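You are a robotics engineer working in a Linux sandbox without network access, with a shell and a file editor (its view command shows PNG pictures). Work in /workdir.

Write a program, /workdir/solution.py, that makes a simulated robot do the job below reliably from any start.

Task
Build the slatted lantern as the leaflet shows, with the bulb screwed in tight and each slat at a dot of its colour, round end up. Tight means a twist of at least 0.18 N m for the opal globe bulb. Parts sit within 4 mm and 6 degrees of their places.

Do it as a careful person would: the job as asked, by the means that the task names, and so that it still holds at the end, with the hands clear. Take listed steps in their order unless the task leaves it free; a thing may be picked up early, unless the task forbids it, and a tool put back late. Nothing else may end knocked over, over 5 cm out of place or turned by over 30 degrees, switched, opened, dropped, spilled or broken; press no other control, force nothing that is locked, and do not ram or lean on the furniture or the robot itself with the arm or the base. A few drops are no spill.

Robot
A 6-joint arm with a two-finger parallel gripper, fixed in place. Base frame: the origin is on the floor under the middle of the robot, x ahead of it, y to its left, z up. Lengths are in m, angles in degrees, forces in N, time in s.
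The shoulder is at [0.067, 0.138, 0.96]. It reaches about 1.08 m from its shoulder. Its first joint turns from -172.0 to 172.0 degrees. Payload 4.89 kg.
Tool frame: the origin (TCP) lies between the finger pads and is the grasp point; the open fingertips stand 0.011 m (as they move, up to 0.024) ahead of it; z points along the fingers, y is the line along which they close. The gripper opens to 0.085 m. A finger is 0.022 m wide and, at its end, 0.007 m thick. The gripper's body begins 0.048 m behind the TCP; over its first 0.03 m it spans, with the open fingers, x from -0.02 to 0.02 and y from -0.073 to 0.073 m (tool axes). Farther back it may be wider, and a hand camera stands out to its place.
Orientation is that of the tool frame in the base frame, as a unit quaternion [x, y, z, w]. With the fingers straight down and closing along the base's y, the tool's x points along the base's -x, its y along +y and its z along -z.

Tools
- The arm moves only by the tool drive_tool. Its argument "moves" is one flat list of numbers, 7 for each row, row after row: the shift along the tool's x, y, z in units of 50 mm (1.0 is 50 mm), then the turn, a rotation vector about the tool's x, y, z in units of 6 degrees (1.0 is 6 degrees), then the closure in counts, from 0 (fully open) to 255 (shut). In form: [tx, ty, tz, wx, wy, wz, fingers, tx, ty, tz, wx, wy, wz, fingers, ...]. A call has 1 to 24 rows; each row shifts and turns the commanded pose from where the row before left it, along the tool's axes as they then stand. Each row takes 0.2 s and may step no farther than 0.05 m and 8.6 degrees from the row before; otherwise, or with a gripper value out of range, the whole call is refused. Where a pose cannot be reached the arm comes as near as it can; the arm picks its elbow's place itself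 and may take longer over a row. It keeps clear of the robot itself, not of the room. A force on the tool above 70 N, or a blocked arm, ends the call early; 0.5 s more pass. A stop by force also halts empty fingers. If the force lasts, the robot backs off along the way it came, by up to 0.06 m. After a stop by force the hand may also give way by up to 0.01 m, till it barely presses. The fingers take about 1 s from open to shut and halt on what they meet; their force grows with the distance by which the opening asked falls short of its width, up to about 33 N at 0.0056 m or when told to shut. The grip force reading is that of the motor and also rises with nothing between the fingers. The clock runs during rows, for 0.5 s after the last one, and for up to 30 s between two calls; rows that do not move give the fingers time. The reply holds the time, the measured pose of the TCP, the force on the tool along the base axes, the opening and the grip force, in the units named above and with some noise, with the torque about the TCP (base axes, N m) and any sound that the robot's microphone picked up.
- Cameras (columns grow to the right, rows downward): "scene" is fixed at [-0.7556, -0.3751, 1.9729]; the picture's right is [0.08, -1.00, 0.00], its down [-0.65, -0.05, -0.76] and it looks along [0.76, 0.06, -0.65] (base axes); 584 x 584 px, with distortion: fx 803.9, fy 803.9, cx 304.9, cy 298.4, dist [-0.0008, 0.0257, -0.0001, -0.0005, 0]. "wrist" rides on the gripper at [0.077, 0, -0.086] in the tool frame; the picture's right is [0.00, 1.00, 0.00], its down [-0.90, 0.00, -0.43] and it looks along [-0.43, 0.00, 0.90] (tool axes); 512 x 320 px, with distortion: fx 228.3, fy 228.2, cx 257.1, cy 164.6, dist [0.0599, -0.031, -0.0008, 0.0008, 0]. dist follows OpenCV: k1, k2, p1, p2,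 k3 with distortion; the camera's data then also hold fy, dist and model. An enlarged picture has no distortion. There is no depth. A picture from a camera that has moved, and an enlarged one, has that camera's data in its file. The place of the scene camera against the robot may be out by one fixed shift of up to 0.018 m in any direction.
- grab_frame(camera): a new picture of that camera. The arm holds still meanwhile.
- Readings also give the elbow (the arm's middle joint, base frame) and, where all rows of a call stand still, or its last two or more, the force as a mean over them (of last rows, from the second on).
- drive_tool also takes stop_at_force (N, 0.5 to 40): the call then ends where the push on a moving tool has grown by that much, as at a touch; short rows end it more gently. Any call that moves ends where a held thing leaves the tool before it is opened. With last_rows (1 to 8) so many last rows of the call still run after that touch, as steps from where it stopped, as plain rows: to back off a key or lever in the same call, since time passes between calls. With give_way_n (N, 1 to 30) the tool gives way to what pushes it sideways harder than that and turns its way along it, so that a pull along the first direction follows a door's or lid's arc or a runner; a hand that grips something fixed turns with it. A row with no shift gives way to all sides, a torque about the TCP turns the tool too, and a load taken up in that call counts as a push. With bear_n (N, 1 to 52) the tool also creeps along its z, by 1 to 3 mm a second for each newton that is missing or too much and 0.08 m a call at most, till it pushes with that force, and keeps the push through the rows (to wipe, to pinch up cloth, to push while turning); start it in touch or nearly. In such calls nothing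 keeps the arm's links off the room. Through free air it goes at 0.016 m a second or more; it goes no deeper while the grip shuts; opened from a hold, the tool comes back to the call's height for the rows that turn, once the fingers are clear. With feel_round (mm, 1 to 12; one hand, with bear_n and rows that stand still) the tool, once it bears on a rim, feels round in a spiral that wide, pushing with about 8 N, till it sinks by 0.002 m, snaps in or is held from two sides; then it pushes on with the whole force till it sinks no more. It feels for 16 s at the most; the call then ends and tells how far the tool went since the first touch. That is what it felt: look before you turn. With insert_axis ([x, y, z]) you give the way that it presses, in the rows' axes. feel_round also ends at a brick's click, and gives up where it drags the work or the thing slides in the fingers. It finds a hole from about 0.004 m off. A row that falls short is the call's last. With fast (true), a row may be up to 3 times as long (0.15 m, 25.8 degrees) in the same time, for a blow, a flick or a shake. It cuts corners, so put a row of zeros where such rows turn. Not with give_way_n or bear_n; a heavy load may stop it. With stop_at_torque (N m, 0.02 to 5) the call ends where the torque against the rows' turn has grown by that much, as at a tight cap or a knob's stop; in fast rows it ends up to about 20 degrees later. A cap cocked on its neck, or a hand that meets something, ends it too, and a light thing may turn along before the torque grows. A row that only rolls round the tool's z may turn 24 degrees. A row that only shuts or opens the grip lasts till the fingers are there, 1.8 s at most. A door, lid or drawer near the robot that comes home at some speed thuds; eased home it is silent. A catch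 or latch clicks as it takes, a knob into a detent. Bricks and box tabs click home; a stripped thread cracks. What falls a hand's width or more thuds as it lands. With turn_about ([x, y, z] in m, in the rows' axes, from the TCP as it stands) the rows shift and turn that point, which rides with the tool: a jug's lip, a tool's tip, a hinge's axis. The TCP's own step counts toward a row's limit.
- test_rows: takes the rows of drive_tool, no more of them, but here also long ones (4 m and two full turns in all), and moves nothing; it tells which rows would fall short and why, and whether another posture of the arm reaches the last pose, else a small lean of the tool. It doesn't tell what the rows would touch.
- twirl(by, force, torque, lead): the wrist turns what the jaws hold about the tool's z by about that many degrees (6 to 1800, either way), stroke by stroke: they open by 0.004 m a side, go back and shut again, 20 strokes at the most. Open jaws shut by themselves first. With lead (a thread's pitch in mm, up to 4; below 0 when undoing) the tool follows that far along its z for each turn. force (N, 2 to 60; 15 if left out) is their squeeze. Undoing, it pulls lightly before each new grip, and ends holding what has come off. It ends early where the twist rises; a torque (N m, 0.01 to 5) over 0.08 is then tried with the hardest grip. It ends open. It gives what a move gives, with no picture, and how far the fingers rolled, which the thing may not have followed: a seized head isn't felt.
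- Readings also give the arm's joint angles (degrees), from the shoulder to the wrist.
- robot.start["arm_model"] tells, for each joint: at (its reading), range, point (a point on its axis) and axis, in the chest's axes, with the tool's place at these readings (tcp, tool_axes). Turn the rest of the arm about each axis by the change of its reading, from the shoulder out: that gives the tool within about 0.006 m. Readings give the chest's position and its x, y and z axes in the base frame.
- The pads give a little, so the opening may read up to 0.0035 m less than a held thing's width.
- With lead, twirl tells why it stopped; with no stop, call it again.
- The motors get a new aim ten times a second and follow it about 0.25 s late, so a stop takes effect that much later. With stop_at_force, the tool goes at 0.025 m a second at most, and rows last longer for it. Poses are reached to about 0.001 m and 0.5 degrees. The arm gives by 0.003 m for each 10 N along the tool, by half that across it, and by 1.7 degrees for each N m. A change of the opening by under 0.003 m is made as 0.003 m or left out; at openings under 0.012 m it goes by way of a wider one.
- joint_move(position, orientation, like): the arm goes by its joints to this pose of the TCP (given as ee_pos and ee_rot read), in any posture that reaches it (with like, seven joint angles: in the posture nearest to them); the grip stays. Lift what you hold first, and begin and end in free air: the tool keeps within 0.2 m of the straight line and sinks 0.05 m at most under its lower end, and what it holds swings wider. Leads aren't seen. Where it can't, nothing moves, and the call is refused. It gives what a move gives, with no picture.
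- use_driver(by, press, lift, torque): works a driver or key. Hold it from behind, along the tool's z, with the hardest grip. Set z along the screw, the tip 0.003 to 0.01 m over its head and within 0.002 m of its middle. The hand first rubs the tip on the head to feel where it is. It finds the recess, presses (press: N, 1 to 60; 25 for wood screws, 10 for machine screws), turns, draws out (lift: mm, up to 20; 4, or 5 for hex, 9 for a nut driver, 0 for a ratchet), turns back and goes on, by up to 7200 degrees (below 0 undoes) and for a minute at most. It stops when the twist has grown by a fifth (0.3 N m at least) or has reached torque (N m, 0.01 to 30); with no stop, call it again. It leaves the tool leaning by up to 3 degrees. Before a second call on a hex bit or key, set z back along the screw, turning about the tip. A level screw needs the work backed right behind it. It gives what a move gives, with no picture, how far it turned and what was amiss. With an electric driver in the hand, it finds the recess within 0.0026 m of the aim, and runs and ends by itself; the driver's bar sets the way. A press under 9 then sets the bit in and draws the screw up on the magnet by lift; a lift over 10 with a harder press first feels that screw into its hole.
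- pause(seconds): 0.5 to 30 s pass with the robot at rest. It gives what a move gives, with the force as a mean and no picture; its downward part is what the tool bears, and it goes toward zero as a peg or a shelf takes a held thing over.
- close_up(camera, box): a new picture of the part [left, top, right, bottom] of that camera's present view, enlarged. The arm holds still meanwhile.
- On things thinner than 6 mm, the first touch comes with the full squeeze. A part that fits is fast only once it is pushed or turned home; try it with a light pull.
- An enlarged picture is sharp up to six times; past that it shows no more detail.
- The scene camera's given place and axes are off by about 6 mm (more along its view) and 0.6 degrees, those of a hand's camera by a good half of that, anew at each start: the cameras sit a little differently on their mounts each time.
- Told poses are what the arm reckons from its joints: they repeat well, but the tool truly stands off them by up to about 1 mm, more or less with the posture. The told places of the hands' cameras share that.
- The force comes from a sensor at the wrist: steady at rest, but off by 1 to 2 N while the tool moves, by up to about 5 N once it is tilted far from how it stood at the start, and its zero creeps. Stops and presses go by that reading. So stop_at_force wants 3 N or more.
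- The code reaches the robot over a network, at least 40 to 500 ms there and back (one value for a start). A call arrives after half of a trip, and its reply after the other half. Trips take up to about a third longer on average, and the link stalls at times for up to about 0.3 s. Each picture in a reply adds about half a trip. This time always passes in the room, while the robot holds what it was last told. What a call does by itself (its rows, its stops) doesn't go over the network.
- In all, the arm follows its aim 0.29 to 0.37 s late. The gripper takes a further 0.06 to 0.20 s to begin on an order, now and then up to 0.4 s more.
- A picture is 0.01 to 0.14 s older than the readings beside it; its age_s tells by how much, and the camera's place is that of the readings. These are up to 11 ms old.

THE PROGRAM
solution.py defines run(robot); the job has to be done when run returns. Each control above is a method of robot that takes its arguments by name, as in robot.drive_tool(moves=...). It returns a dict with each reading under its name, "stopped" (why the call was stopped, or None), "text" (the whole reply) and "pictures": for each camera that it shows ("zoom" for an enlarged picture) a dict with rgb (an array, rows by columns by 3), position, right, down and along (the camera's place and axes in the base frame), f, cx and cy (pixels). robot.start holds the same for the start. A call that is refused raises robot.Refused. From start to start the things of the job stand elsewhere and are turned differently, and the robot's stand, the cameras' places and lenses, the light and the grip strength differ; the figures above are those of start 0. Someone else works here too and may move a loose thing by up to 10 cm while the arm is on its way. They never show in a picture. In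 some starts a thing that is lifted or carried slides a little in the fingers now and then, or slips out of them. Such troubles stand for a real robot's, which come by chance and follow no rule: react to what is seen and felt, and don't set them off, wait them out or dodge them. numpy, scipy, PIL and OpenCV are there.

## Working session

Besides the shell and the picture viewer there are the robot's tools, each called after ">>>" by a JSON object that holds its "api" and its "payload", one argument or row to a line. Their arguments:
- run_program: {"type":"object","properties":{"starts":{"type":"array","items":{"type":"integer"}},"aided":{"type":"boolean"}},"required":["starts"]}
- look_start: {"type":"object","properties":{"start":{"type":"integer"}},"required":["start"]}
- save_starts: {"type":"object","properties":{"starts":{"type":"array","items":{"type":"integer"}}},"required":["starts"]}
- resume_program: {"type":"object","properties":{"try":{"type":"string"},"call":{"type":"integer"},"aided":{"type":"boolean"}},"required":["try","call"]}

Start 0 reads:
time_s: 0.0
ee_pos: [0.5502, 0.1091, 1.0212]
ee_rot: [0.001, 1.0, 0.0, 0.001]
contact_force: [0.0, 0.0, 0.0]
moment: [0.0, 0.0, 0.0]
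gripper_width: 0.0853
grip_force: 0.0
joint angles: [-2.9, 1.5, 0.0, 106.6, 108.2, 90.0, -2.8]
elbow: [0.0711, 0.0061, 1.385]
chest position: [0.0001, 0.0, 0.9599]
chest axes: [[1.0, -0.0002, 0.0], [0.0002, 1.0, 0.0], [0.0, 0.0, 1.0]]
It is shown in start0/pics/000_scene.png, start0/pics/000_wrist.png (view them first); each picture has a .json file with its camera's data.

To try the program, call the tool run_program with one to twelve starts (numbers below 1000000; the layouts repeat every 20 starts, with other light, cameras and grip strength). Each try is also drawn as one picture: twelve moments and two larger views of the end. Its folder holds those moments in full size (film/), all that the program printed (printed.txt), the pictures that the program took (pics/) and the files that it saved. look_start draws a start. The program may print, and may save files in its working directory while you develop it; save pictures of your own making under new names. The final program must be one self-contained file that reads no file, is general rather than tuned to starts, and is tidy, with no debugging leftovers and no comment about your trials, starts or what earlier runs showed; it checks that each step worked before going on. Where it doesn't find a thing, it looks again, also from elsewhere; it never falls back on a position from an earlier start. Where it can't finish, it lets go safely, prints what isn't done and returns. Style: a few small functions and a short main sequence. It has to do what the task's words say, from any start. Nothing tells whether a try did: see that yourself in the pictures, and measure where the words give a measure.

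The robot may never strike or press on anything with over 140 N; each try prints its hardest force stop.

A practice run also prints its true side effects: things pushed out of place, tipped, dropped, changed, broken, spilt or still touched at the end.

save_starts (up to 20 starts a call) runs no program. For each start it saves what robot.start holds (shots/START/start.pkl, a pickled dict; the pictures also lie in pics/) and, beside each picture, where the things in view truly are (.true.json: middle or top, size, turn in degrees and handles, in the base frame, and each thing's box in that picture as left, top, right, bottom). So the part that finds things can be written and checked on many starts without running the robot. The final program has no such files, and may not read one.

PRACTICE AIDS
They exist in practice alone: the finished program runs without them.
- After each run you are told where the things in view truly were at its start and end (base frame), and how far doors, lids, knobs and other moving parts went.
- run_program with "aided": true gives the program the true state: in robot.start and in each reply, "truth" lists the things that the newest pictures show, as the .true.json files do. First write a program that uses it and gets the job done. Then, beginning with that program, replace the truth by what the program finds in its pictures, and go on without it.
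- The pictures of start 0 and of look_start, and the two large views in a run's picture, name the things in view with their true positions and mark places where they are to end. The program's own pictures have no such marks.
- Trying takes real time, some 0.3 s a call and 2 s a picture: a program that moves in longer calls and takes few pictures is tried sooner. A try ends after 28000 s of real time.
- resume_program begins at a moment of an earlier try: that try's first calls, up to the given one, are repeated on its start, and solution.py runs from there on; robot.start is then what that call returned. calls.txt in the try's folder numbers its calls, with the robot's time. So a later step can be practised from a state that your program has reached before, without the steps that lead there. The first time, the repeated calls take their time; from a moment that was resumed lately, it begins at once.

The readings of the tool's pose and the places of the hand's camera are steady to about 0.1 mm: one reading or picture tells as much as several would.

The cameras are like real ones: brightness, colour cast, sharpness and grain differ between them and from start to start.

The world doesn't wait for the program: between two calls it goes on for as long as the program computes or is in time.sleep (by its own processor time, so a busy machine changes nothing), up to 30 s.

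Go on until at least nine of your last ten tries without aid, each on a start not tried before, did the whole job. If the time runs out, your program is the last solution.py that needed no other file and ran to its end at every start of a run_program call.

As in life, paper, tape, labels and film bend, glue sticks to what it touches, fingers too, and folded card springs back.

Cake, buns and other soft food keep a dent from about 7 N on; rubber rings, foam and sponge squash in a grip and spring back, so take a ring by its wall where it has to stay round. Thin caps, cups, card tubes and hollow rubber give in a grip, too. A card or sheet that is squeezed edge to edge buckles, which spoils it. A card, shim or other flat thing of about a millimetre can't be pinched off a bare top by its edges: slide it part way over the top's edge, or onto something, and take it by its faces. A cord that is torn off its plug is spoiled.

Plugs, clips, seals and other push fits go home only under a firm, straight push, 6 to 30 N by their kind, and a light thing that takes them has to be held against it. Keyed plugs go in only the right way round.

```bash
cd /workdir; ls -laR . | head -50; cat start0/pics/*.json; nproc; free -g; python3 -V
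```

```text
.:
total 16
drwxr-xr-x  4 agent agent 4096 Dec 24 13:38 .
drwxr-xr-x 22 root  root  4096 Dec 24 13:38 ..
drwxr-xr-x  2 agent agent 4096 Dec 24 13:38 pics
drwxr-xr-x  3 agent agent 4096 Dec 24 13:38 start0

./pics:
total 8
drwxr-xr-x 2 agent agent 4096 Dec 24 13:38 .
drwxr-xr-x 4 agent agent 4096 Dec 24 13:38 ..

./start0:
total 12
drwxr-xr-x 3 agent agent 4096 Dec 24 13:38 .
drwxr-xr-x 4 agent agent 4096 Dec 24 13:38 ..
drwxr-xr-x 2 agent agent 4096 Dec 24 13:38 pics

./start0/pics:
total 704
drwxr-xr-x 2 agent agent   4096 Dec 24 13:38 .
drwxr-xr-x 3 agent agent   4096 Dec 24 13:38 ..
-rw-r--r-- 1 agent agent    279 Jan  1  1970 000_scene.json
-rw-r--r-- 1 agent agent 454597 Jan  1  1970 000_scene.png
-rw-r--r-- 1 agent agent    270 Jan  1  1970 000_wrist.json
-rw-r--r-- 1 agent agent 246992 Jan  1  1970 000_wrist.png
{"position": [-0.7556, -0.3751, 1.9729], "right": [0.0778, -0.997, 0.0], "down": [-0.6487, -0.0506, -0.7594], "along": [0.7571, 0.0591, -0.6506], "f": 803.9, "cx": 304.9, "cy": 298.4, "fy": 803.9, "dist": [-0.0008, 0.0257, -0.0001, -0.0005, 0], "model": "radial", "age_s": 0.021}{"position": [0.473, 0.1086, 1.1081], "right": [0.0002, 1.0, -0.0006], "down": [0.9015, 0.0, 0.4328], "along": [0.4328, -0.0006, -0.9015], "f": 228.3, "cx": 257.1, "cy": 164.6, "fy": 228.2, "dist": [0.0599, -0.031, -0.0008, 0.0008, 0], "model": "radial", "age_s": 0.023}2
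               total        used        free      shared  buff/cache   available
Mem:               3           0           3           0           0           3
Swap:              0           0           0
Python 3.13.15
```

View /workdir/start0/pics/000_scene.png

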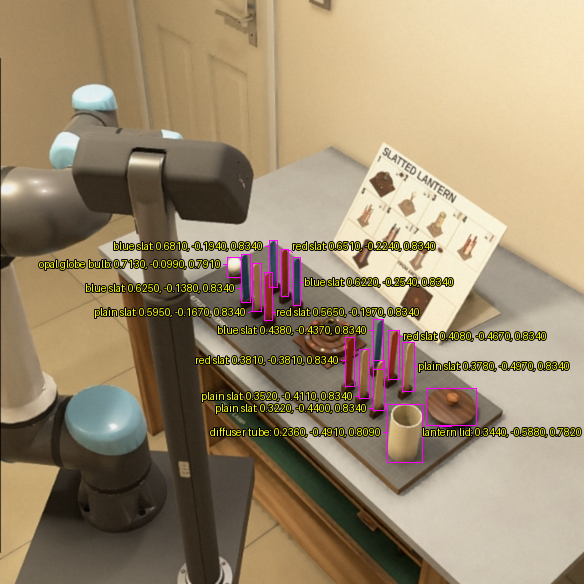

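View /workdir/start0/pics/000_wrist.png

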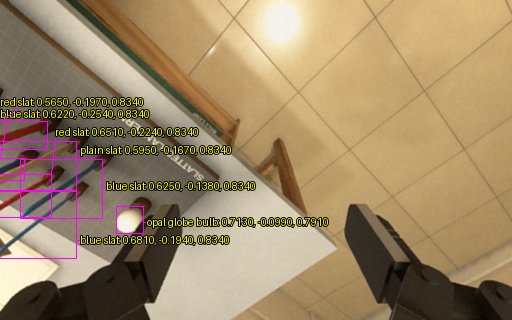

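>>> {"api": "save_starts", "payload": {
  "starts": [0,1,2,3,4,5,6,7,8,9,10,11,12,13,14,15,16,17,18,19]
}}

```text
shots/0: start.pkl, pics/000_scene.true.json, pics/000_wrist.true.json
shots/1: start.pkl, pics/000_scene.true.json, pics/000_wrist.true.json
shots/2: start.pkl, pics/000_scene.true.json, pics/000_wrist.true.json
shots/3: start.pkl, pics/000_scene.true.json, pics/000_wrist.true.json
shots/4: start.pkl, pics/000_scene.true.json, pics/000_wrist.true.json
shots/5: start.pkl, pics/000_scene.true.json, pics/000_wrist.true.json
shots/6: start.pkl, pics/000_scene.true.json, pics/000_wrist.true.json
shots/7: start.pkl, pics/000_scene.true.json, pics/000_wrist.true.json
shots/8: start.pkl, pics/000_scene.true.json, pics/000_wrist.true.json
shots/9: start.pkl, pics/000_scene.true.json, pics/000_wrist.true.json
shots/10: start.pkl, pics/000_scene.true.json, pics/000_wrist.true.json
shots/11: start.pkl, pics/000_scene.true.json, pics/000_wrist.true.json
shots/12: start.pkl, pics/000_scene.true.json, pics/000_wrist.true.json
shots/13: start.pkl, pics/000_scene.true.json, pics/000_wrist.true.json
shots/14: start.pkl, pics/000_scene.true.json, pics/000_wrist.true.json
shots/15: start.pkl, pics/000_scene.true.json, pics/000_wrist.true.json
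shots/16: start.pkl, pics/000_scene.true.json, pics/000_wrist.true.json
shots/17: start.pkl, pics/000_scene.true.json, pics/000_wrist.true.json
shots/18: start.pkl, pics/000_scene.true.json, pics/000_wrist.true.json
shots/19: start.pkl, pics/000_scene.true.json, pics/000_wrist.true.json
```

```bash
cd /workdir; ls shots/0 shots/0/pics; cat shots/0/pics/000_scene.true.json; echo; python3 -c "
import pickle
s=pickle.load(open('shots/0/start.pkl','rb'))
for k,v in s.items():
    if k=='pictures':
        for c,p in v.items(): print(c,{a:(b if a!='rgb' else b.shape) for a,b in p.items()})
    else: print(k,v)
"
python3 -c "
from PIL import Image
for part in range(2):
  W=Image.new('RGB',(584*4,584*3))
  for i in range(10):
    W.paste(Image.open(f'shots/{i+part*10}/pics/000_scene.png'),((i%4)*584,(i//4)*584))
  W.save(f'/tmp/m{part}.png')
"; pip list 2>/dev/null
```

```text
shots/0:
pics
start.pkl

shots/0/pics:
000_scene.json
000_scene.png
000_scene.true.json
000_wrist.json
000_wrist.png
000_wrist.true.json
{"time_s": 0.0, "things": [{"name": "diffuser tube", "centre": [0.236, -0.491, 0.809], "size": [0.056, 0.056, 0.1], "yaw": -135.0, "tilt": 0, "foot_top_z": [0.759, 0.859], "box": [387, 404, 422, 462]}, {"name": "red slat", "centre": [0.651, -0.224, 0.834], "size": [0.018, 0.002, 0.15], "yaw": -45.0, "tilt": 0, "foot_top_z": [0.759, 0.909], "box": [281, 249, 288, 296]}, {"name": "plain slat", "centre": [0.352, -0.411, 0.834], "size": [0.018, 0.002, 0.15], "yaw": -45.0, "tilt": 0, "foot_top_z": [0.759, 0.909], "box": [359, 349, 369, 398]}, {"name": "blue slat", "centre": [0.622, -0.254, 0.834], "size": [0.018, 0.002, 0.15], "yaw": -45.0, "tilt": 0, "foot_top_z": [0.759, 0.909], "box": [293, 257, 300, 305]}, {"name": "red slat", "centre": [0.381, -0.381, 0.834], "size": [0.018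, 0.002, 0.15], "yaw": -45.0, "tilt": 0, "foot_top_z": [0.759, 0.909], "box": [345, 337, 354, 386]}, {"name": "plain slat", "centre": [0.322, -0.44, 0.834], "size": [0.018, 0.002, 0.15], "yaw": -45.0, "tilt": 0, "foot_top_z": [0.759, 0.909], "box": [373, 360, 384, 410]}, {"name": "blue slat", "centre": [0.681, -0.194, 0.834], "size": [0.018, 0.002, 0.15], "yaw": -45.0, "tilt": 0, "foot_top_z": [0.759, 0.909], "box": [269, 240, 277, 287]}, {"name": "red slat", "centre": [0.565, -0.197, 0.834], "size": [0.018, 0.002, 0.15], "yaw": -45.0, "tilt": 0, "foot_top_z": [0.759, 0.909], "box": [264, 272, 272, 320]}, {"name": "plain slat", "centre": [0.378, -0.497, 0.834], "size": [0.018, 0.002, 0.15], "yaw": -45.0, "tilt": 0, "foot_top_z": [0.759, 0.909], "box": [402, 342, 414, 391]}, {"name": "blue slat", "centre": [0.438, -0.437, 0.834], "size": [0.018, 0.002, 0.15], "yaw": -45.0, "tilt": 0, "foot_top_z": [0.759, 0.909], "box": [373, 319, 383, 369]}, {"name": "red slat", "centre": [0.408, -0.467, 0.834], "size": [0.018, 0.002, 0.15], "yaw": -45.0, "tilt": 0, "foot_top_z": [0.759, 0.909], "box": [388, 330, 399, 379]}, {"name": "plain slat", "centre": [0.595, -0.167, 0.834], "size": [0.018, 0.002, 0.15], "yaw": -45.0, "tilt": 0, "foot_top_z": [0.759, 0.909], "box": [252, 263, 261, 311]}, {"name": "blue slat", "centre": [0.625, -0.138, 0.834], "size": [0.018, 0.002, 0.15], "yaw": -45.0, "tilt": 0, "foot_top_z": [0.759, 0.909], "box": [241, 254, 250, 302]}, {"name": "lantern lid", "centre": [0.344, -0.588, 0.782], "size": [0.098, 0.098, 0.046], "yaw": -135.0, "tilt": 0, "foot_top_z": [0.759, 0.805], "box": [426, 388, 476, 425]}, {"name": "opal globe bulb", "centre": [0.713, -0.099, 0.791], "size": [0.034, 0.034, 0.064], "yaw": -135.0, "tilt": 0, "foot_top_z": [0.759, 0.823], "box": [227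, 257, 241, 277]}]}
stopped None
text time_s: 0.0
ee_pos: [0.5502, 0.1091, 1.0212]
ee_rot: [0.001, 1.0, 0.0, 0.001]
contact_force: [0.0, 0.0, 0.0]
moment: [0.0, 0.0, 0.0]
gripper_width: 0.0853
grip_force: 0.0
joint angles: [-2.9, 1.5, 0.0, 106.6, 108.2, 90.0, -2.8]
elbow: [0.0711, 0.0061, 1.385]
chest position: [0.0001, 0.0, 0.9599]
chest axes: [[1.0, -0.0002, 0.0], [0.0002, 1.0, 0.0], [0.0, 0.0, 1.0]]
time_s 0.0
ee_pos [0.5502, 0.1091, 1.0212]
ee_rot [0.001, 1.0, 0.0, 0.001]
contact_force [0.0, 0.0, 0.0]
moment [0.0, 0.0, 0.0]
gripper_width 0.0853
grip_force 0.0
joint angles [-2.9, 1.5, 0.0, 106.6, 108.2, 90.0, -2.8]
elbow [0.0711, 0.0061, 1.385]
chest position [0.0001, 0.0, 0.9599]
chest axes [[1.0, -0.0002, 0.0], [0.0002, 1.0, 0.0], [0.0, 0.0, 1.0]]
scene {'position': array([-0.7556, -0.3751,  1.9729]), 'right': array([ 0.0778, -0.997 ,  0.    ]), 'down': array([-0.6487, -0.0506, -0.7594]), 'along': array([ 0.7571,  0.0591, -0.6506]), 'f': 803.9, 'cx': 304.9, 'cy': 298.4, 'fy': 803.9, 'dist': array([-0.0008,  0.0257, -0.0001, -0.0005,  0.    ]), 'model': 'radial', 'age_s': 0.021, 'rgb': (584, 584, 3)}
wrist {'position': array([0.473 , 0.1086, 1.1081]), 'right': array([ 2.e-04,  1.e+00, -6.e-04]), 'down': array([0.9015, 0.    , 0.4328]), 'along': array([ 4.328e-01, -6.000e-04, -9.015e-01]), 'f': 228.3, 'cx': 257.1, 'cy': 164.6, 'fy': 228.2, 'dist': array([ 0.0599, -0.031 , -0.0008,  0.0008,  0.    ]), 'model': 'radial', 'age_s': 0.023, 'rgb': (320, 512, 3)}
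arm_model {'at': [-2.9, 1.45, 0.0, 106.64, 108.16, 90.03, -2.84], 'range': [[-170.0, 170.0], [-95.0, 112.0], [0.0, 0.0], [2.0, 164.0], [-66.0, 273.0], [-170.0, 170.0], [-175.0, 175.0]], 'point': [[0.06, 0.0, 0.0], [0.067, 0.1378, 0.0], [0.067, 0.1378, 0.0], [0.0711, 0.0064, 0.4249], [0.4433, -0.0124, 0.3031], [0.4497, 0.1144, 0.3031], [0.5497, 0.1093, 0.2032]], 'axis': [[0.0, 0.0, 1.0], [0.0506, 0.9987, 0.0], [0.0, 0.0, 0.0], [0.0506, 0.9987, 0.0], [-0.0506, -0.9987, 0.0], [-0.9987, 0.0506, -0.0011], [0.0011, -0.0007, -1.0]], 'slides': [False, False, False, False, False, False, False], 'tcp': [0.5498, 0.1092, 0.0612], 'tool_axes': [[-1.0, 0.0012, -0.0011], [0.0012, 1.0, -0.0007], [0.0011, -0.0007, -1.0]]}
```

View /tmp/m0.png

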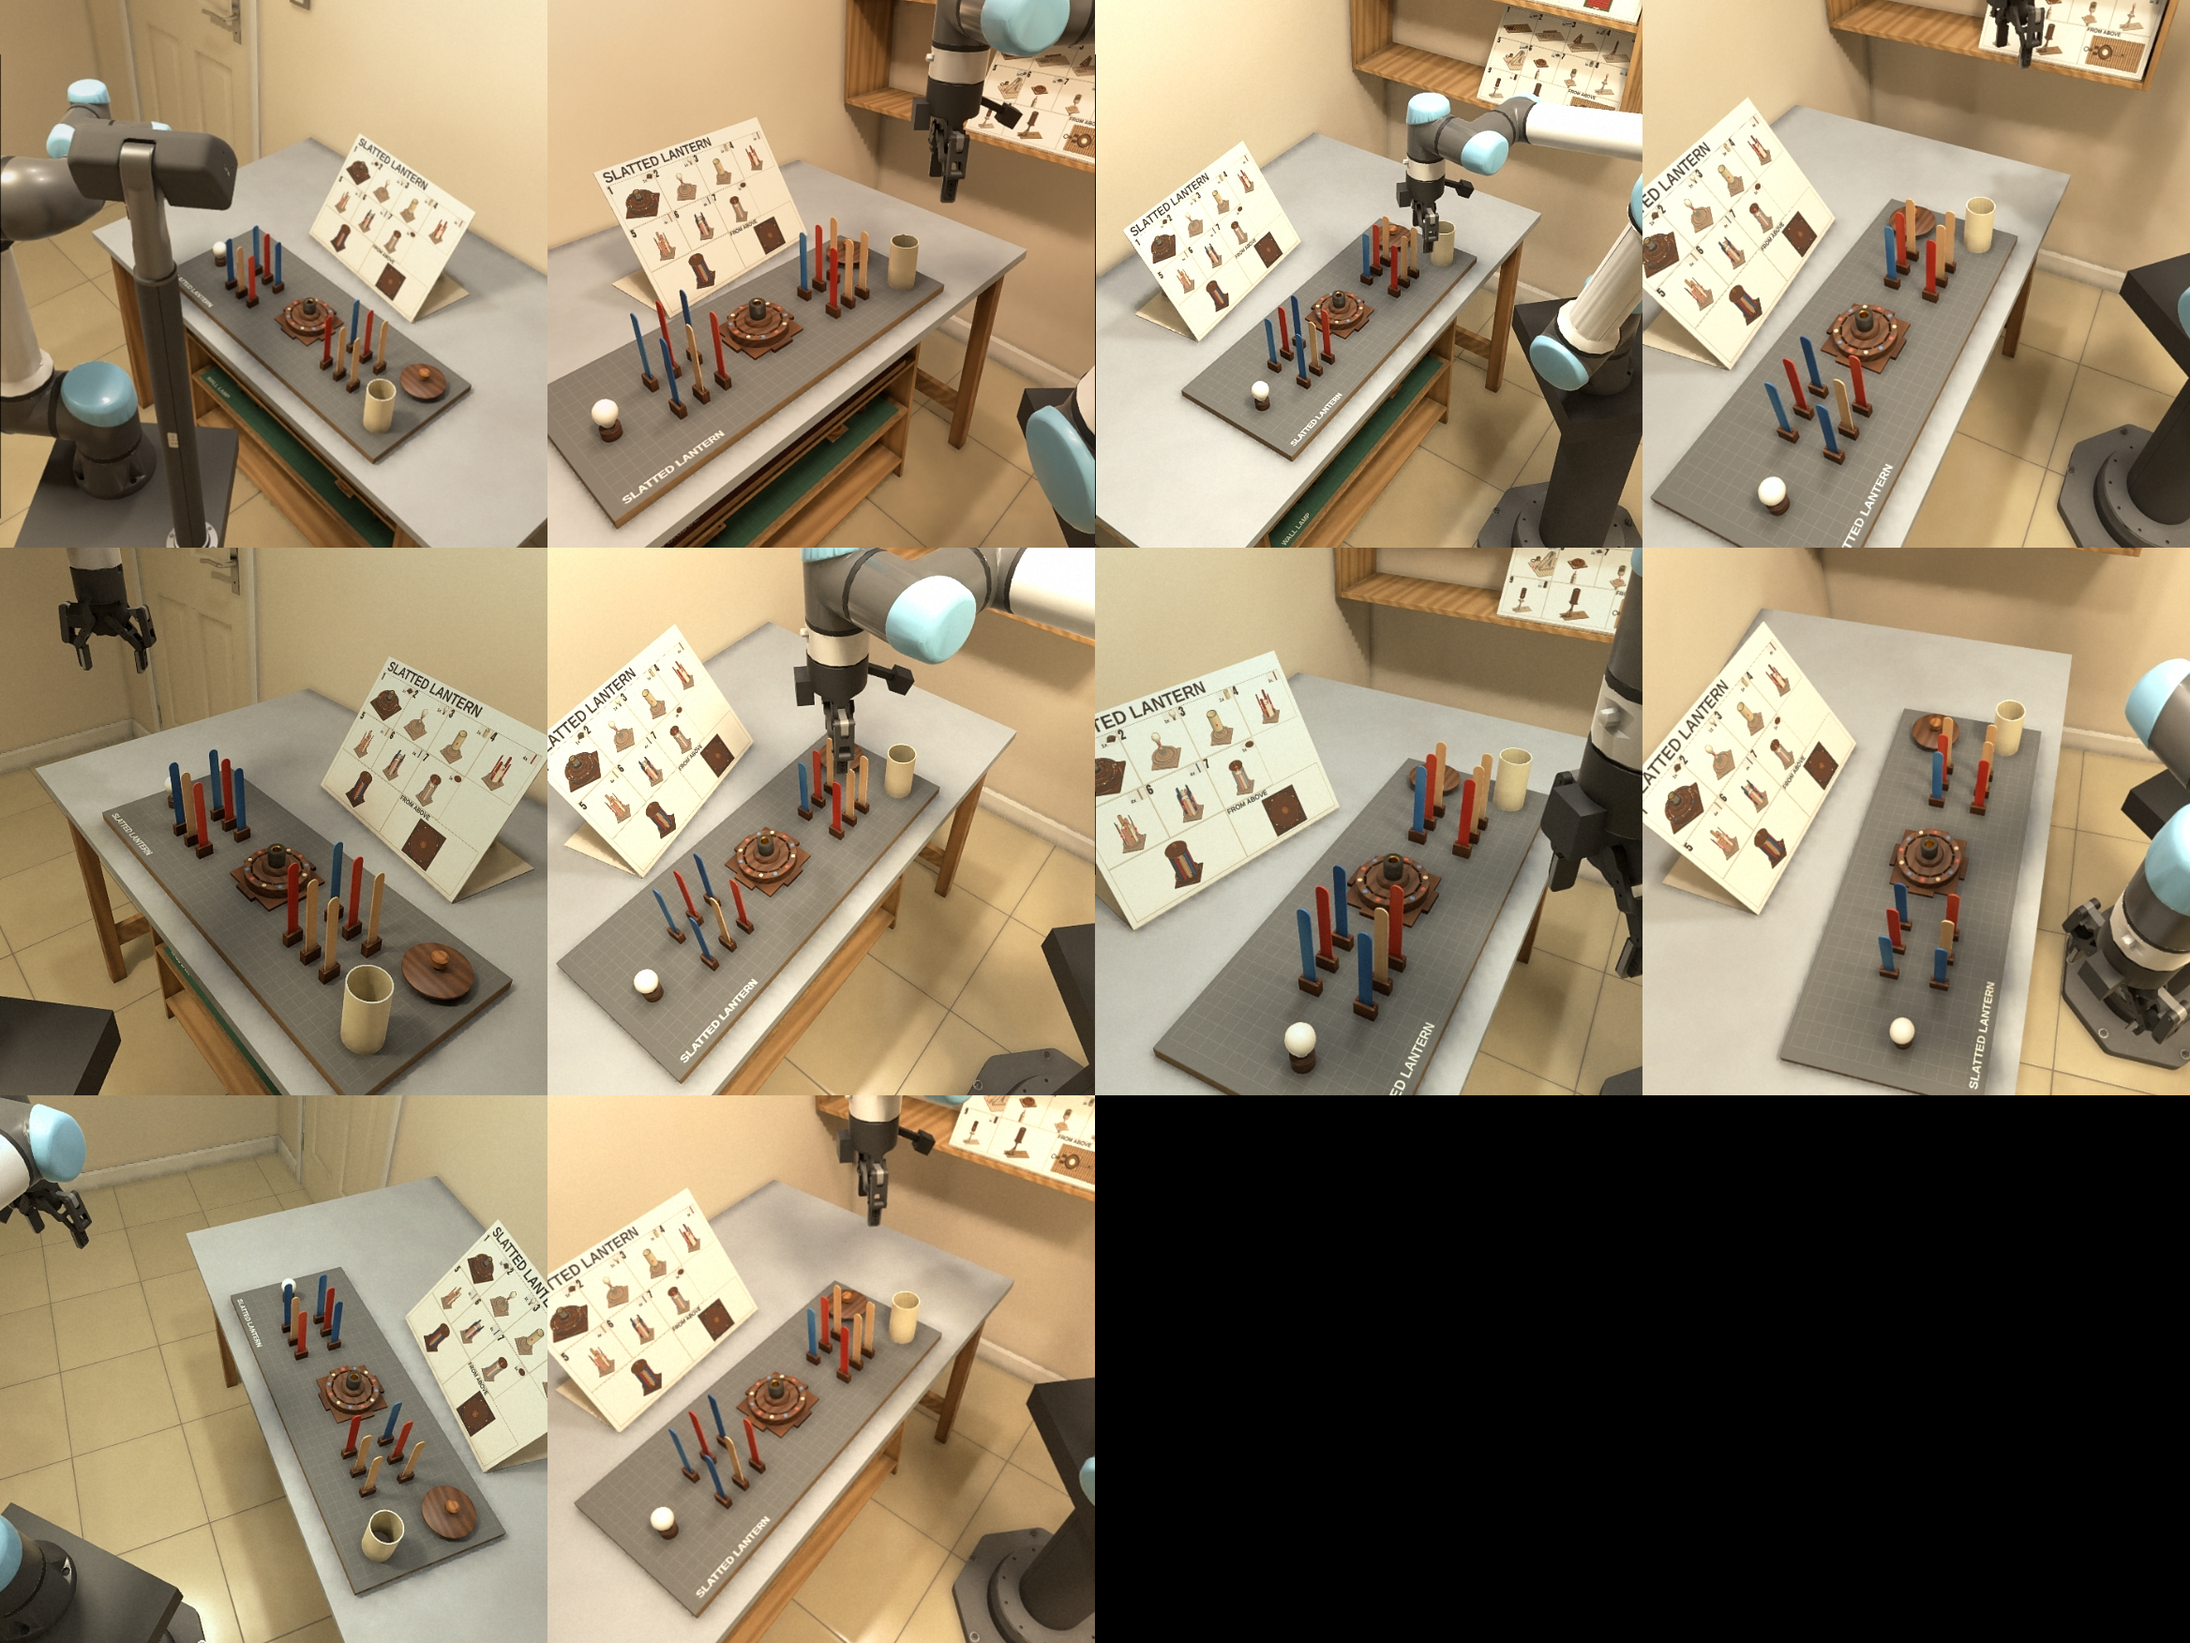

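View /tmp/m1.png

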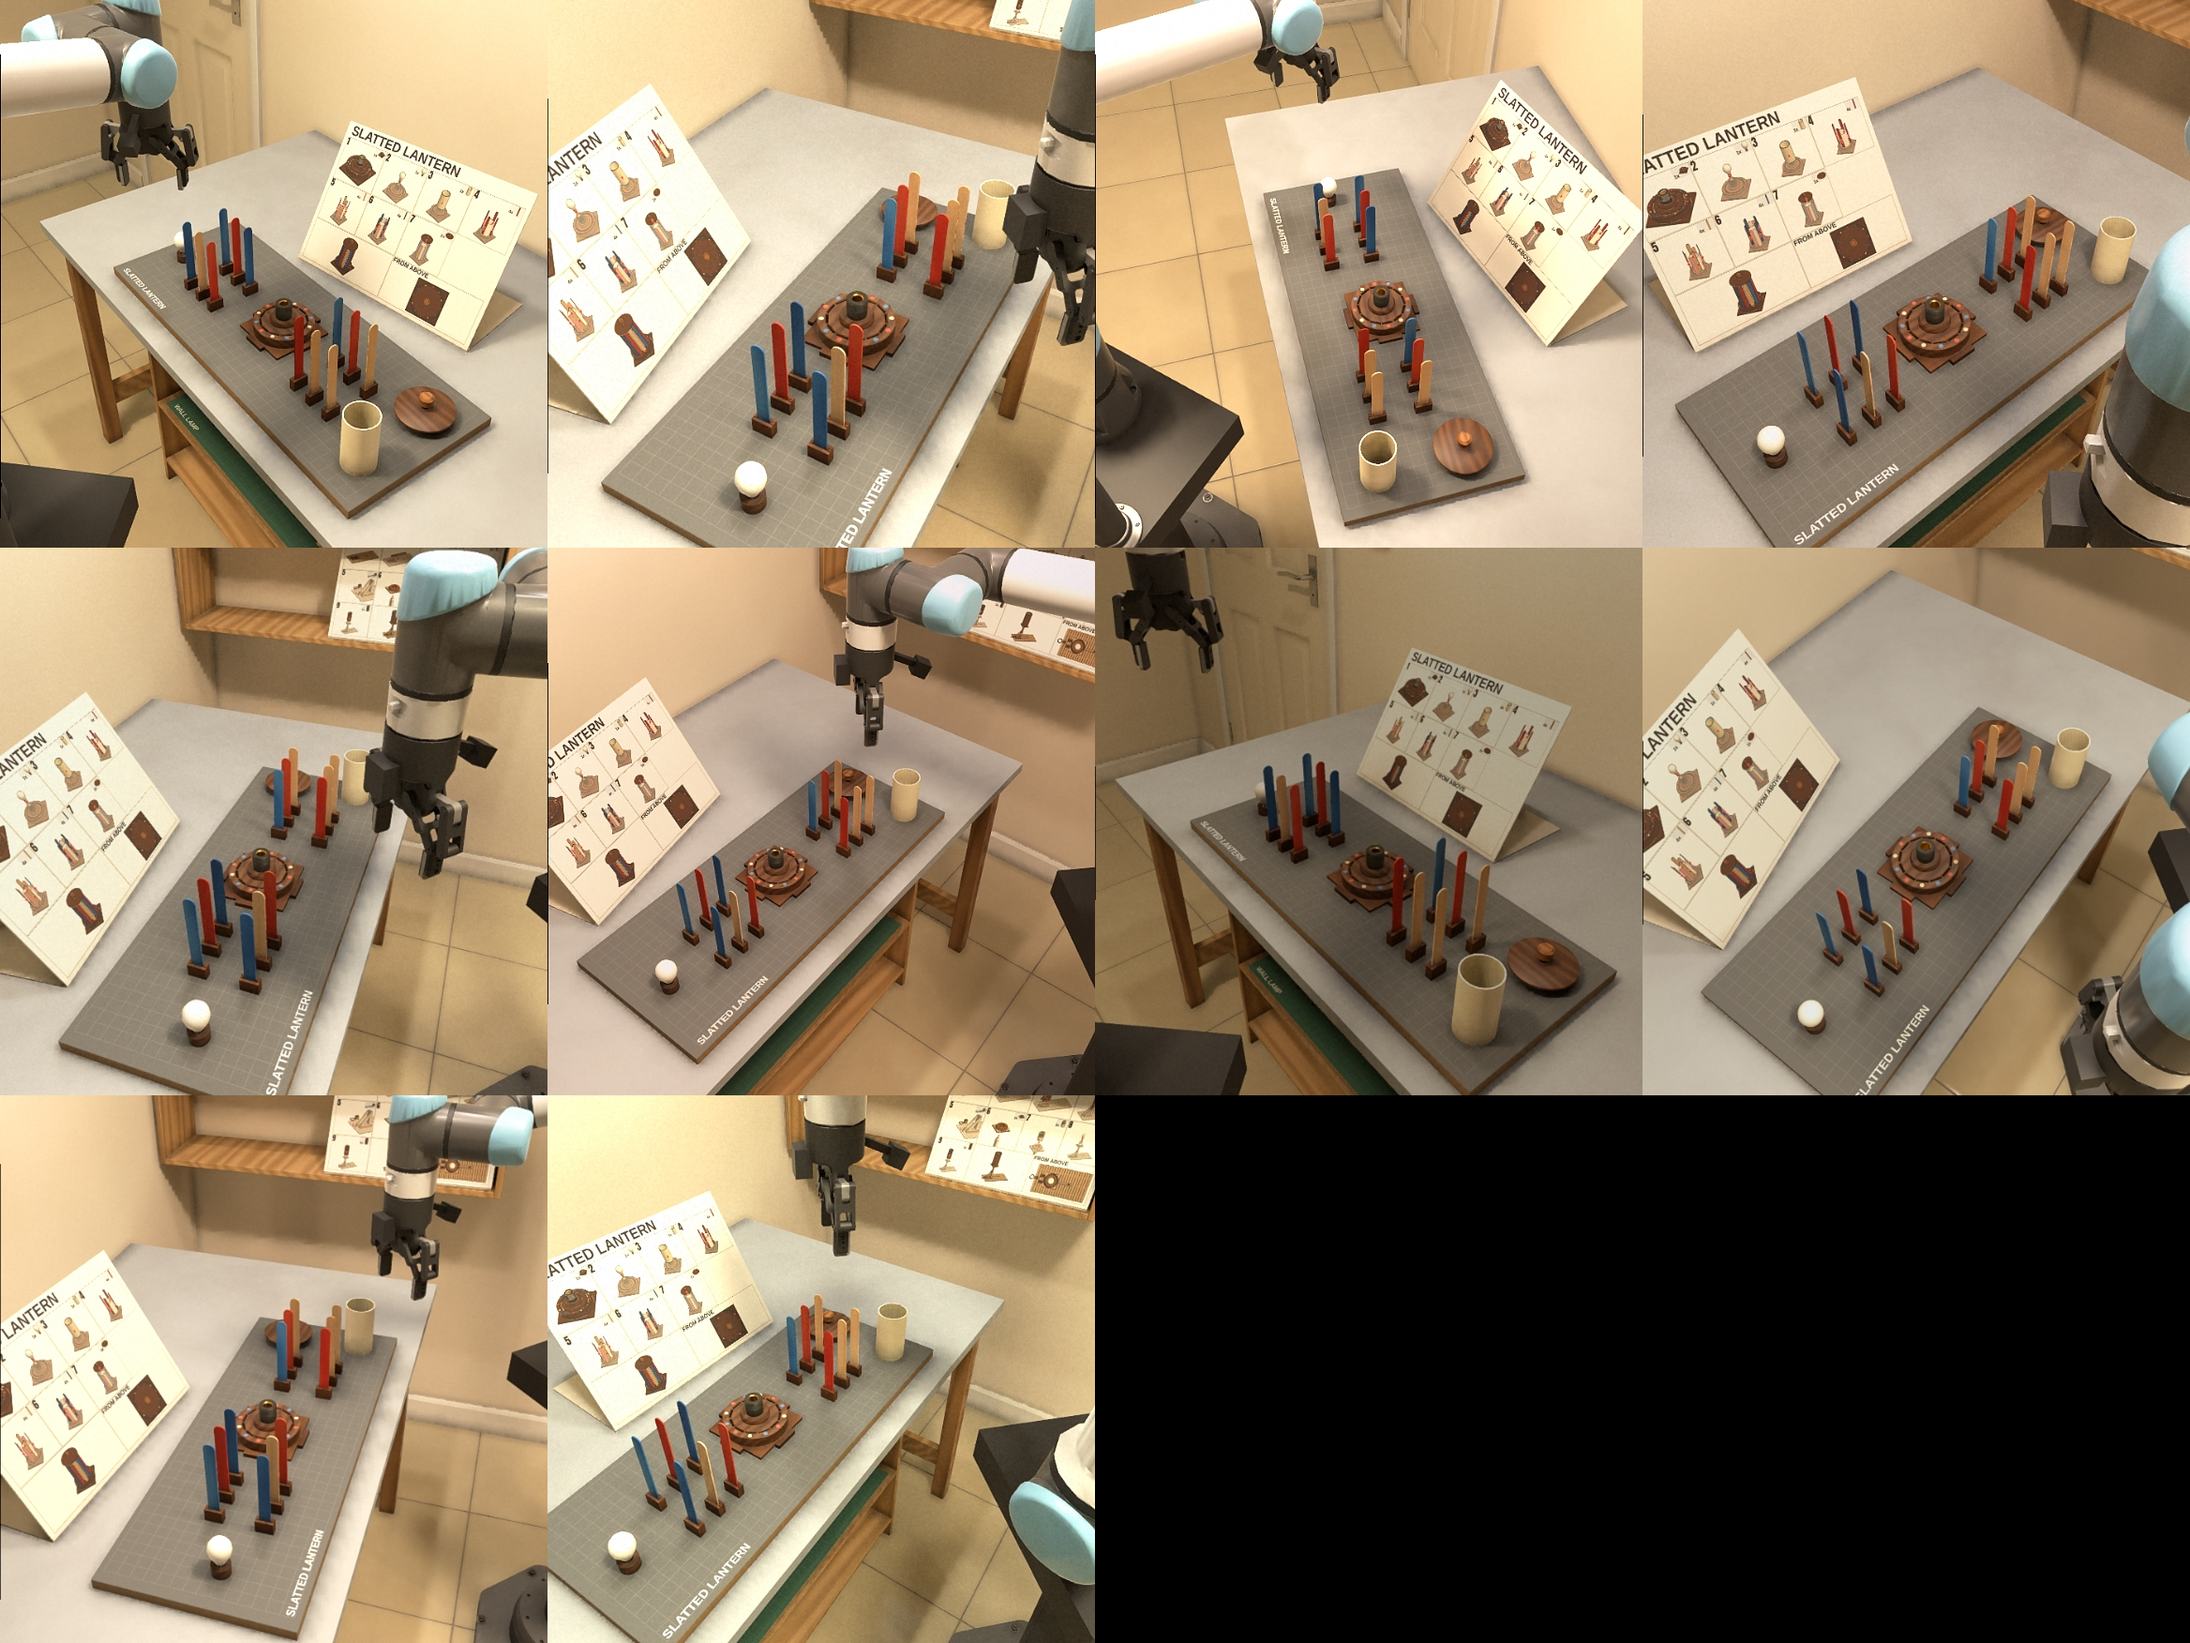

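```bash
cd /workdir; cat > /tmp/t.py <<'E'
import json,pickle,numpy as np
np.set_printoptions(precision=3,suppress=True,linewidth=200)
for i in range(20):
    t=json.load(open(f'shots/{i}/pics/000_scene.true.json'))['things']
    s=pickle.load(open(f'shots/{i}/start.pkl','rb'))
    sl=[x for x in t if 'slat' in x['name']]
    c=np.mean([x['centre'] for x in sl],0)
    yaw=[x['yaw'] for x in t if x['name']=='diffuser tube'] or [sl[0]['yaw']-90]
    a=np.radians(yaw[0]+90)
    R=np.array([[np.cos(a),np.sin(a)],[-np.sin(a),np.cos(a)]])
    print(i,len(t),c,sl[0]['yaw'],yaw,'ee',np.array(s['ee_pos']),s['joint angles'],'chest',s['chest position'],'cam',s['pictures']['scene']['position'],s['pictures']['scene']['f'],s['pictures']['wrist']['f'])
    print('    ',[(x['name'][:4],*np.round(R@(np.array(x['centre'])-c)[:2]*1000).astype(int).tolist()) for x in t])
E
python3 /tmp/t.py; python3 -c "import cv2,scipy,numpy;print(cv2.__version__,scipy.__version__,numpy.__version__)"
```

```text
0 15 [ 0.502 -0.317  0.834] -45.0 [-135.0] ee [0.55  0.109 1.021] [-2.9, 1.5, 0.0, 106.6, 108.2, 90.0, -2.8] chest [0.0001, 0.0, 0.9599] cam [-0.756 -0.375  1.973] 803.9 228.3
     [('diff', -65, -311), ('red ', 40, 172), ('plai', -39, -172), ('blue', 40, 130), ('red ', -40, -130), ('plai', -40, -214), ('blue', 40, 214), ('red ', -40, 130), ('plai', 40, -214), ('blue', 40, -130), ('red ', 40, -172), ('plai', -40, 172), ('blue', -39, 214), ('lant', 80, -303), ('opal', -5, 304)]
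1 16 [ 0.572 -0.388  0.834] -45.0 [-135.0] ee [ 0.294 -0.379  1.069] [-75.7, -8.3, 0.0, 108.5, 100.4, 90.0, -75.7] chest [0.0, -0.0001, 0.9599] cam [0.487 0.365 1.391] 571.2 228.3
     [('diff', -65, -311), ('red ', 40, 172), ('plai', -40, -172), ('blue', 39, 130), ('red ', -40, -130), ('plai', -40, -214), ('blue', 40, 214), ('red ', -40, 130), ('plai', 40, -214), ('blue', 40, -130), ('red ', 40, -172), ('plai', -40, 172), ('blue', -40, 214), ('lant', 80, -304), ('opal', -4, 304), ('lant', 25, 0)]
2 16 [ 0.537 -0.282  0.834] -45.0 [-135.0] ee [ 0.386 -0.212  1.036] [-53.2, -15.9, 0.0, 119.1, 103.2, 90.0, -53.2] chest [0.0, -0.0, 0.9601] cam [0.703 0.969 1.966] 803.9 228.3
     [('diff', -65, -310), ('red ', 40, 172), ('plai', -40, -172), ('blue', 40, 130), ('red ', -40, -130), ('plai', -40, -214), ('blue', 40, 214), ('red ', -39, 130), ('plai', 40, -214), ('blue', 40, -130), ('red ', 40, -172), ('plai', -40, 172), ('blue', -40, 214), ('lant', 80, -304), ('opal', -5, 304), ('lant', 25, -1)]
3 15 [ 0.643 -0.247  0.834] -45.0 [-135.0] ee [ 0.28  -0.542  1.097] [-81.2, 10.7, 0.0, 85.0, 95.7, 90.0, -81.2] chest [-0.0, -0.0002, 0.9599] cam [0.762 0.321 1.522] 578.0 228.3
     [('diff', -65, -310), ('red ', 40, 172), ('plai', -40, -172), ('blue', 40, 130), ('red ', -40, -130), ('plai', -40, -215), ('blue', 40, 215), ('red ', -40, 130), ('plai', 40, -214), ('blue', 40, -130), ('red ', 40, -171), ('plai', -40, 171), ('blue', -40, 214), ('lant', 80, -304), ('opal', -5, 304)]
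4 16 [ 0.466 -0.353  0.834] -45.0 [-135.0] ee [ 0.621 -0.081  1.068] [-21.9, 8.8, 0.0, 91.5, 100.4, 90.0, -21.9] chest [-0.0, -0.0001, 0.96] cam [-0.246 -0.473  1.395] 614.7 228.3
     [('diff', -65, -310), ('red ', 40, 172), ('plai', -40, -172), ('blue', 40, 130), ('red ', -40, -130), ('plai', -39, -214), ('blue', 40, 214), ('red ', -40, 130), ('plai', 40, -214), ('blue', 40, -130), ('red ', 40, -172), ('plai', -39, 172), ('blue', -40, 214), ('lant', 80, -304), ('opal', -5, 304), ('lant', 26, 0)]
5 16 [ 0.608 -0.423  0.834] -45.0 [-135.0] ee [ 0.5   -0.396  1.083] [-55.0, 11.9, 0.0, 85.4, 97.4, 90.0, -54.9] chest [-0.0001, -0.0001, 0.96] cam [0.569 0.171 1.605] 577.4 228.3
     [('diff', -65, -311), ('red ', 40, 172), ('plai', -40, -172), ('blue', 40, 130), ('red ', -40, -130), ('plai', -40, -214), ('blue', 40, 214), ('red ', -40, 130), ('plai', 40, -214), ('blue', 40, -130), ('red ', 40, -172), ('plai', -40, 172), ('blue', -40, 214), ('lant', 80, -303), ('opal', -5, 304), ('lant', 25, 0)]
6 15 [ 0.608 -0.282  0.834] -45.0 [-135.0] ee [0.603 0.08  1.075] [-5.7, 6.2, 0.0, 93.4, 99.6, 90.0, -5.7] chest [-0.0001, -0.0, 0.96] cam [0.876 0.333 1.412] 642.6 228.3
     [('diff', -66, -310), ('red ', 41, 172), ('plai', -40, -172), ('blue', 40, 130), ('red ', -40, -131), ('plai', -40, -214), ('blue', 40, 214), ('red ', -40, 130), ('plai', 41, -214), ('blue', 40, -130), ('red ', 40, -172), ('plai', -40, 172), ('blue', -40, 214), ('lant', 80, -303), ('opal', -5, 304)]
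7 16 [ 0.537 -0.282  0.834] -45.0 [-135.0] ee [0.557 0.067 1.017] [-7.9, 1.5, 0.0, 107.2, 108.8, 89.9, -7.9] chest [-0.0, 0.0002, 0.96] cam [0.82  0.123 1.614] 601.2 228.3
     [('diff', -65, -310), ('red ', 40, 172), ('plai', -40, -172), ('blue', 40, 130), ('red ', -40, -130), ('plai', -40, -214), ('blue', 40, 214), ('red ', -39, 130), ('plai', 40, -214), ('blue', 40, -130), ('red ', 40, -172), ('plai', -40, 172), ('blue', -40, 214), ('lant', 80, -304), ('opal', -5, 304), ('lant', 25, -1)]
8 15 [ 0.643 -0.317  0.834] -45.0 [-135.0] ee [0.53  0.183 1.106] [5.9, -0.6, 0.0, 95.9, 95.3, 90.0, 5.9] chest [-0.0001, 0.0001, 0.9599] cam [ 0.066 -0.446  1.673] 540.7 228.3
     [('diff', -65, -311), ('red ', 40, 172), ('plai', -40, -172), ('blue', 40, 130), ('red ', -40, -130), ('plai', -41, -214), ('blue', 40, 214), ('red ', -40, 130), ('plai', 40, -214), ('blue', 40, -131), ('red ', 40, -172), ('plai', -41, 172), ('blue', -40, 214), ('lant', 80, -303), ('opal', -5, 304)]
9 16 [ 0.643 -0.247  0.834] -45.0 [-135.0] ee [ 0.47  -0.408  1.095] [-58.2, 10.0, 0.0, 86.1, 96.0, 90.0, -58.3] chest [-0.0001, 0.0001, 0.9601] cam [0.639 0.347 1.577] 553.5 228.3
     [('diff', -65, -310), ('red ', 40, 172), ('plai', -40, -172), ('blue', 40, 130), ('red ', -40, -130), ('plai', -40, -215), ('blue', 40, 215), ('red ', -40, 130), ('plai', 40, -214), ('blue', 40, -130), ('red ', 40, -171), ('plai', -40, 171), ('blue', -40, 214), ('lant', 80, -304), ('opal', -5, 304), ('lant', 24, 0)]
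10 16 [ 0.537 -0.353  0.834] -45.0 [-135.0] ee [ 0.52  -0.17   1.074] [-36.1, -2.0, 0.0, 102.1, 100.1, 90.0, -36.1] chest [-0.0001, -0.0001, 0.9602] cam [-0.479 -0.524  1.652] 803.9 228.3
     [('diff', -66, -311), ('red ', 40, 172), ('plai', -40, -172), ('blue', 40, 130), ('red ', -40, -130), ('plai', -40, -214), ('blue', 41, 214), ('red ', -40, 131), ('plai', 40, -214), ('blue', 40, -130), ('red ', 41, -172), ('plai', -40, 172), ('blue', -40, 214), ('lant', 80, -304), ('opal', -5, 304), ('lant', 25, -1)]
11 16 [ 0.572 -0.317  0.834] -45.0 [-135.0] ee [ 0.487 -0.071  1.017] [-27.5, -8.2, 0.0, 116.3, 108.0, 90.0, -27.5] chest [-0.0, 0.0001, 0.9599] cam [0.817 0.35  1.464] 748.9 228.3
     [('diff', -65, -310), ('red ', 40, 172), ('plai', -40, -173), ('blue', 41, 130), ('red ', -40, -130), ('plai', -40, -214), ('blue', 40, 214), ('red ', -40, 130), ('plai', 40, -214), ('blue', 40, -129), ('red ', 40, -172), ('plai', -40, 172), ('blue', -40, 213), ('lant', 79, -303), ('opal', -5, 304), ('lant', 25, 0)]
12 16 [ 0.466 -0.282  0.834] -45.0 [-135.0] ee [ 0.614 -0.065  1.097] [-20.6, 7.0, 0.0, 89.3, 96.3, 90.0, -20.6] chest [0.0001, 0.0, 0.9599] cam [-0.245 -0.708  1.897] 803.9 228.3
     [('diff', -65, -310), ('red ', 40, 172), ('plai', -40, -172), ('blue', 40, 130), ('red ', -40, -130), ('plai', -40, -214), ('blue', 40, 214), ('red ', -40, 130), ('plai', 40, -214), ('blue', 40, -130), ('red ', 40, -172), ('plai', -40, 172), ('blue', -40, 214), ('lant', 80, -304), ('opal', -5, 304), ('lant', 25, 0)]
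13 15 [ 0.643 -0.247  0.834] -45.0 [-135.0] ee [0.509 0.246 1.106] [13.6, 0.5, 0.0, 94.9, 95.4, 90.0, 13.5] chest [0.0, 0.0, 0.96] cam [0.624 0.436 1.581] 731.1 228.3
     [('diff', -65, -310), ('red ', 40, 172), ('plai', -40, -172), ('blue', 40, 130), ('red ', -40, -130), ('plai', -40, -215), ('blue', 40, 215), ('red ', -40, 130), ('plai', 40, -214), ('blue', 40, -130), ('red ', 40, -171), ('plai', -40, 171), ('blue', -40, 214), ('lant', 80, -304), ('opal', -5, 304)]
14 16 [ 0.537 -0.423  0.834] -45.0 [-135.0] ee [ 0.495 -0.165  1.018] [-37.5, -3.6, 0.0, 112.2, 108.6, 90.0, -37.4] chest [0.0, 0.0001, 0.96] cam [0.836 0.233 1.411] 598.4 228.3
     [('diff', -65, -311), ('red ', 40, 172), ('plai', -40, -172), ('blue', 40, 130), ('red ', -40, -130), ('plai', -41, -214), ('blue', 40, 214), ('red ', -40, 130), ('plai', 40, -214), ('blue', 40, -131), ('red ', 40, -172), ('plai', -41, 172), ('blue', -40, 214), ('lant', 80, -303), ('opal', -5, 304), ('lant', 25, 0)]
15 16 [ 0.678 -0.282  0.834] -45.0 [-135.0] ee [ 0.533 -0.297  1.109] [-46.0, 6.9, 0.0, 87.7, 94.6, 90.0, -46.0] chest [-0.0001, 0.0, 0.9601] cam [0.715 0.648 1.759] 740.1 228.3
     [('diff', -65, -310), ('red ', 40, 172), ('plai', -41, -172), ('blue', 40, 131), ('red ', -40, -130), ('plai', -40, -214), ('blue', 40, 214), ('red ', -40, 130), ('plai', 40, -214), ('blue', 40, -130), ('red ', 40, -172), ('plai', -40, 172), ('blue', -41, 214), ('lant', 80, -304), ('opal', -5, 305), ('lant', 25, 0)]
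16 16 [ 0.502 -0.317  0.834] -45.0 [-135.0] ee [ 0.56  -0.034  1.103] [-19.4, -1.0, 0.0, 96.8, 95.8, 90.0, -19.4] chest [-0.0, -0.0001, 0.96] cam [-0.281 -0.409  1.385] 645.4 228.3
     [('diff', -65, -311), ('red ', 40, 172), ('plai', -40, -172), ('blue', 40, 130), ('red ', -40, -130), ('plai', -40, -214), ('blue', 40, 214), ('red ', -40, 130), ('plai', 40, -214), ('blue', 40, -130), ('red ', 40, -172), ('plai', -40, 172), ('blue', -40, 214), ('lant', 80, -303), ('opal', -5, 304), ('lant', 25, 0)]
17 15 [ 0.537 -0.211  0.834] -45.0 [-135.0] ee [0.452 0.201 1.051] [9.5, -8.5, 0.0, 111.3, 102.8, 90.0, 9.5] chest [0.0, 0.0001, 0.9599] cam [0.623 0.309 1.65 ] 665.5 228.3
     [('diff', -64, -310), ('red ', 40, 172), ('plai', -40, -172), ('blue', 40, 130), ('red ', -40, -130), ('plai', -40, -214), ('blue', 40, 214), ('red ', -40, 130), ('plai', 40, -214), ('blue', 40, -130), ('red ', 40, -172), ('plai', -40, 172), ('blue', -40, 214), ('lant', 80, -303), ('opal', -5, 303)]
18 16 [ 0.643 -0.247  0.834] -45.0 [-135.0] ee [ 0.438 -0.222  1.022] [-48.2, -7.6, 0.0, 115.0, 107.4, 90.0, -48.1] chest [0.0, 0.0002, 0.9601] cam [1.103 0.646 1.601] 799.3 228.3
     [('diff', -65, -310), ('red ', 40, 172), ('plai', -40, -172), ('blue', 40, 130), ('red ', -40, -130), ('plai', -40, -215), ('blue', 40, 215), ('red ', -40, 130), ('plai', 40, -214), ('blue', 40, -130), ('red ', 40, -171), ('plai', -40, 171), ('blue', -40, 214), ('lant', 80, -304), ('opal', -5, 304), ('lant', 24, 0)]
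19 16 [ 0.502 -0.317  0.834] -45.0 [-135.0] ee [ 0.38  -0.34   1.107] [-63.4, -5.9, 0.0, 100.8, 94.9, 90.0, -63.5] chest [0.0001, -0.0001, 0.9599] cam [0.533 0.366 1.452] 600.9 228.3
     [('diff', -65, -311), ('red ', 40, 172), ('plai', -40, -172), ('blue', 40, 130), ('red ', -40, -130), ('plai', -40, -214), ('blue', 40, 214), ('red ', -40, 130), ('plai', 40, -214), ('blue', 40, -130), ('red ', 40, -172), ('plai', -40, 172), ('blue', -40, 214), ('lant', 80, -303), ('opal', -5, 304), ('lant', 25, 0)]
4.12.0 1.16.1 2.3.5
```

>>> {"api": "look_start", "payload": {
  "start": 1
}}

```text
time_s: 0.0
ee_pos: [0.2942, -0.3786, 1.0692]
ee_rot: [0.001, 1.0, -0.001, 0.0]
contact_force: [0.0, 0.0, 0.0]
moment: [0.0, 0.0, 0.0]
gripper_width: 0.0851
grip_force: 0.1
joint angles: [-75.7, -8.3, 0.0, 108.5, 100.4, 90.0, -75.7]
elbow: [0.0521, 0.061, 1.3811]
chest position: [0.0, -0.0001, 0.9599]
chest axes: [[1.0, -0.0002, 0.0], [0.0002, 1.0, 0.0], [0.0, 0.0, 1.0]]
pictures: runs/002_start1/pics/000_scene.png, runs/002_start1/pics/000_wrist.png
```

View /workdir/runs/002_start1/pics/000_scene.png

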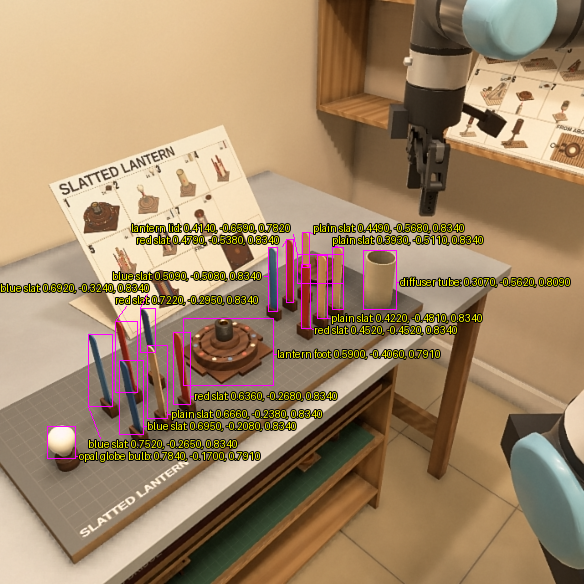

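```bash
cd /workdir; python3 -c "
import json
for x in json.load(open('shots/1/pics/000_scene.true.json'))['things']:
    if 'slat' not in x['name']: print(x)
"
python3 -c "
from PIL import Image
W=Image.new('RGB',(512*4,320*3))
for i in range(12):
    W.paste(Image.open(f'shots/{i}/pics/000_wrist.png'),((i%4)*512,(i//4)*320))
W.save(f'/tmp/m0.png')
"
```

```text
{'name': 'diffuser tube', 'centre': [0.307, -0.562, 0.809], 'size': [0.056, 0.056, 0.1], 'yaw': -135.0, 'tilt': 0, 'foot_top_z': [0.759, 0.859], 'box': [363, 250, 396, 309]}
{'name': 'lantern lid', 'centre': [0.414, -0.659, 0.782], 'size': [0.098, 0.098, 0.046], 'yaw': -135.0, 'tilt': 0, 'foot_top_z': [0.759, 0.805], 'box': [297, 254, 343, 283]}
{'name': 'opal globe bulb', 'centre': [0.784, -0.17, 0.791], 'size': [0.034, 0.034, 0.064], 'yaw': -135.0, 'tilt': 0, 'foot_top_z': [0.759, 0.823], 'box': [47, 426, 75, 458]}
{'name': 'lantern foot', 'centre': [0.59, -0.406, 0.791], 'size': [0.116, 0.116, 0.065], 'yaw': -135.0, 'tilt': 0, 'foot_top_z': [0.759, 0.824], 'box': [183, 318, 273, 385]}
```

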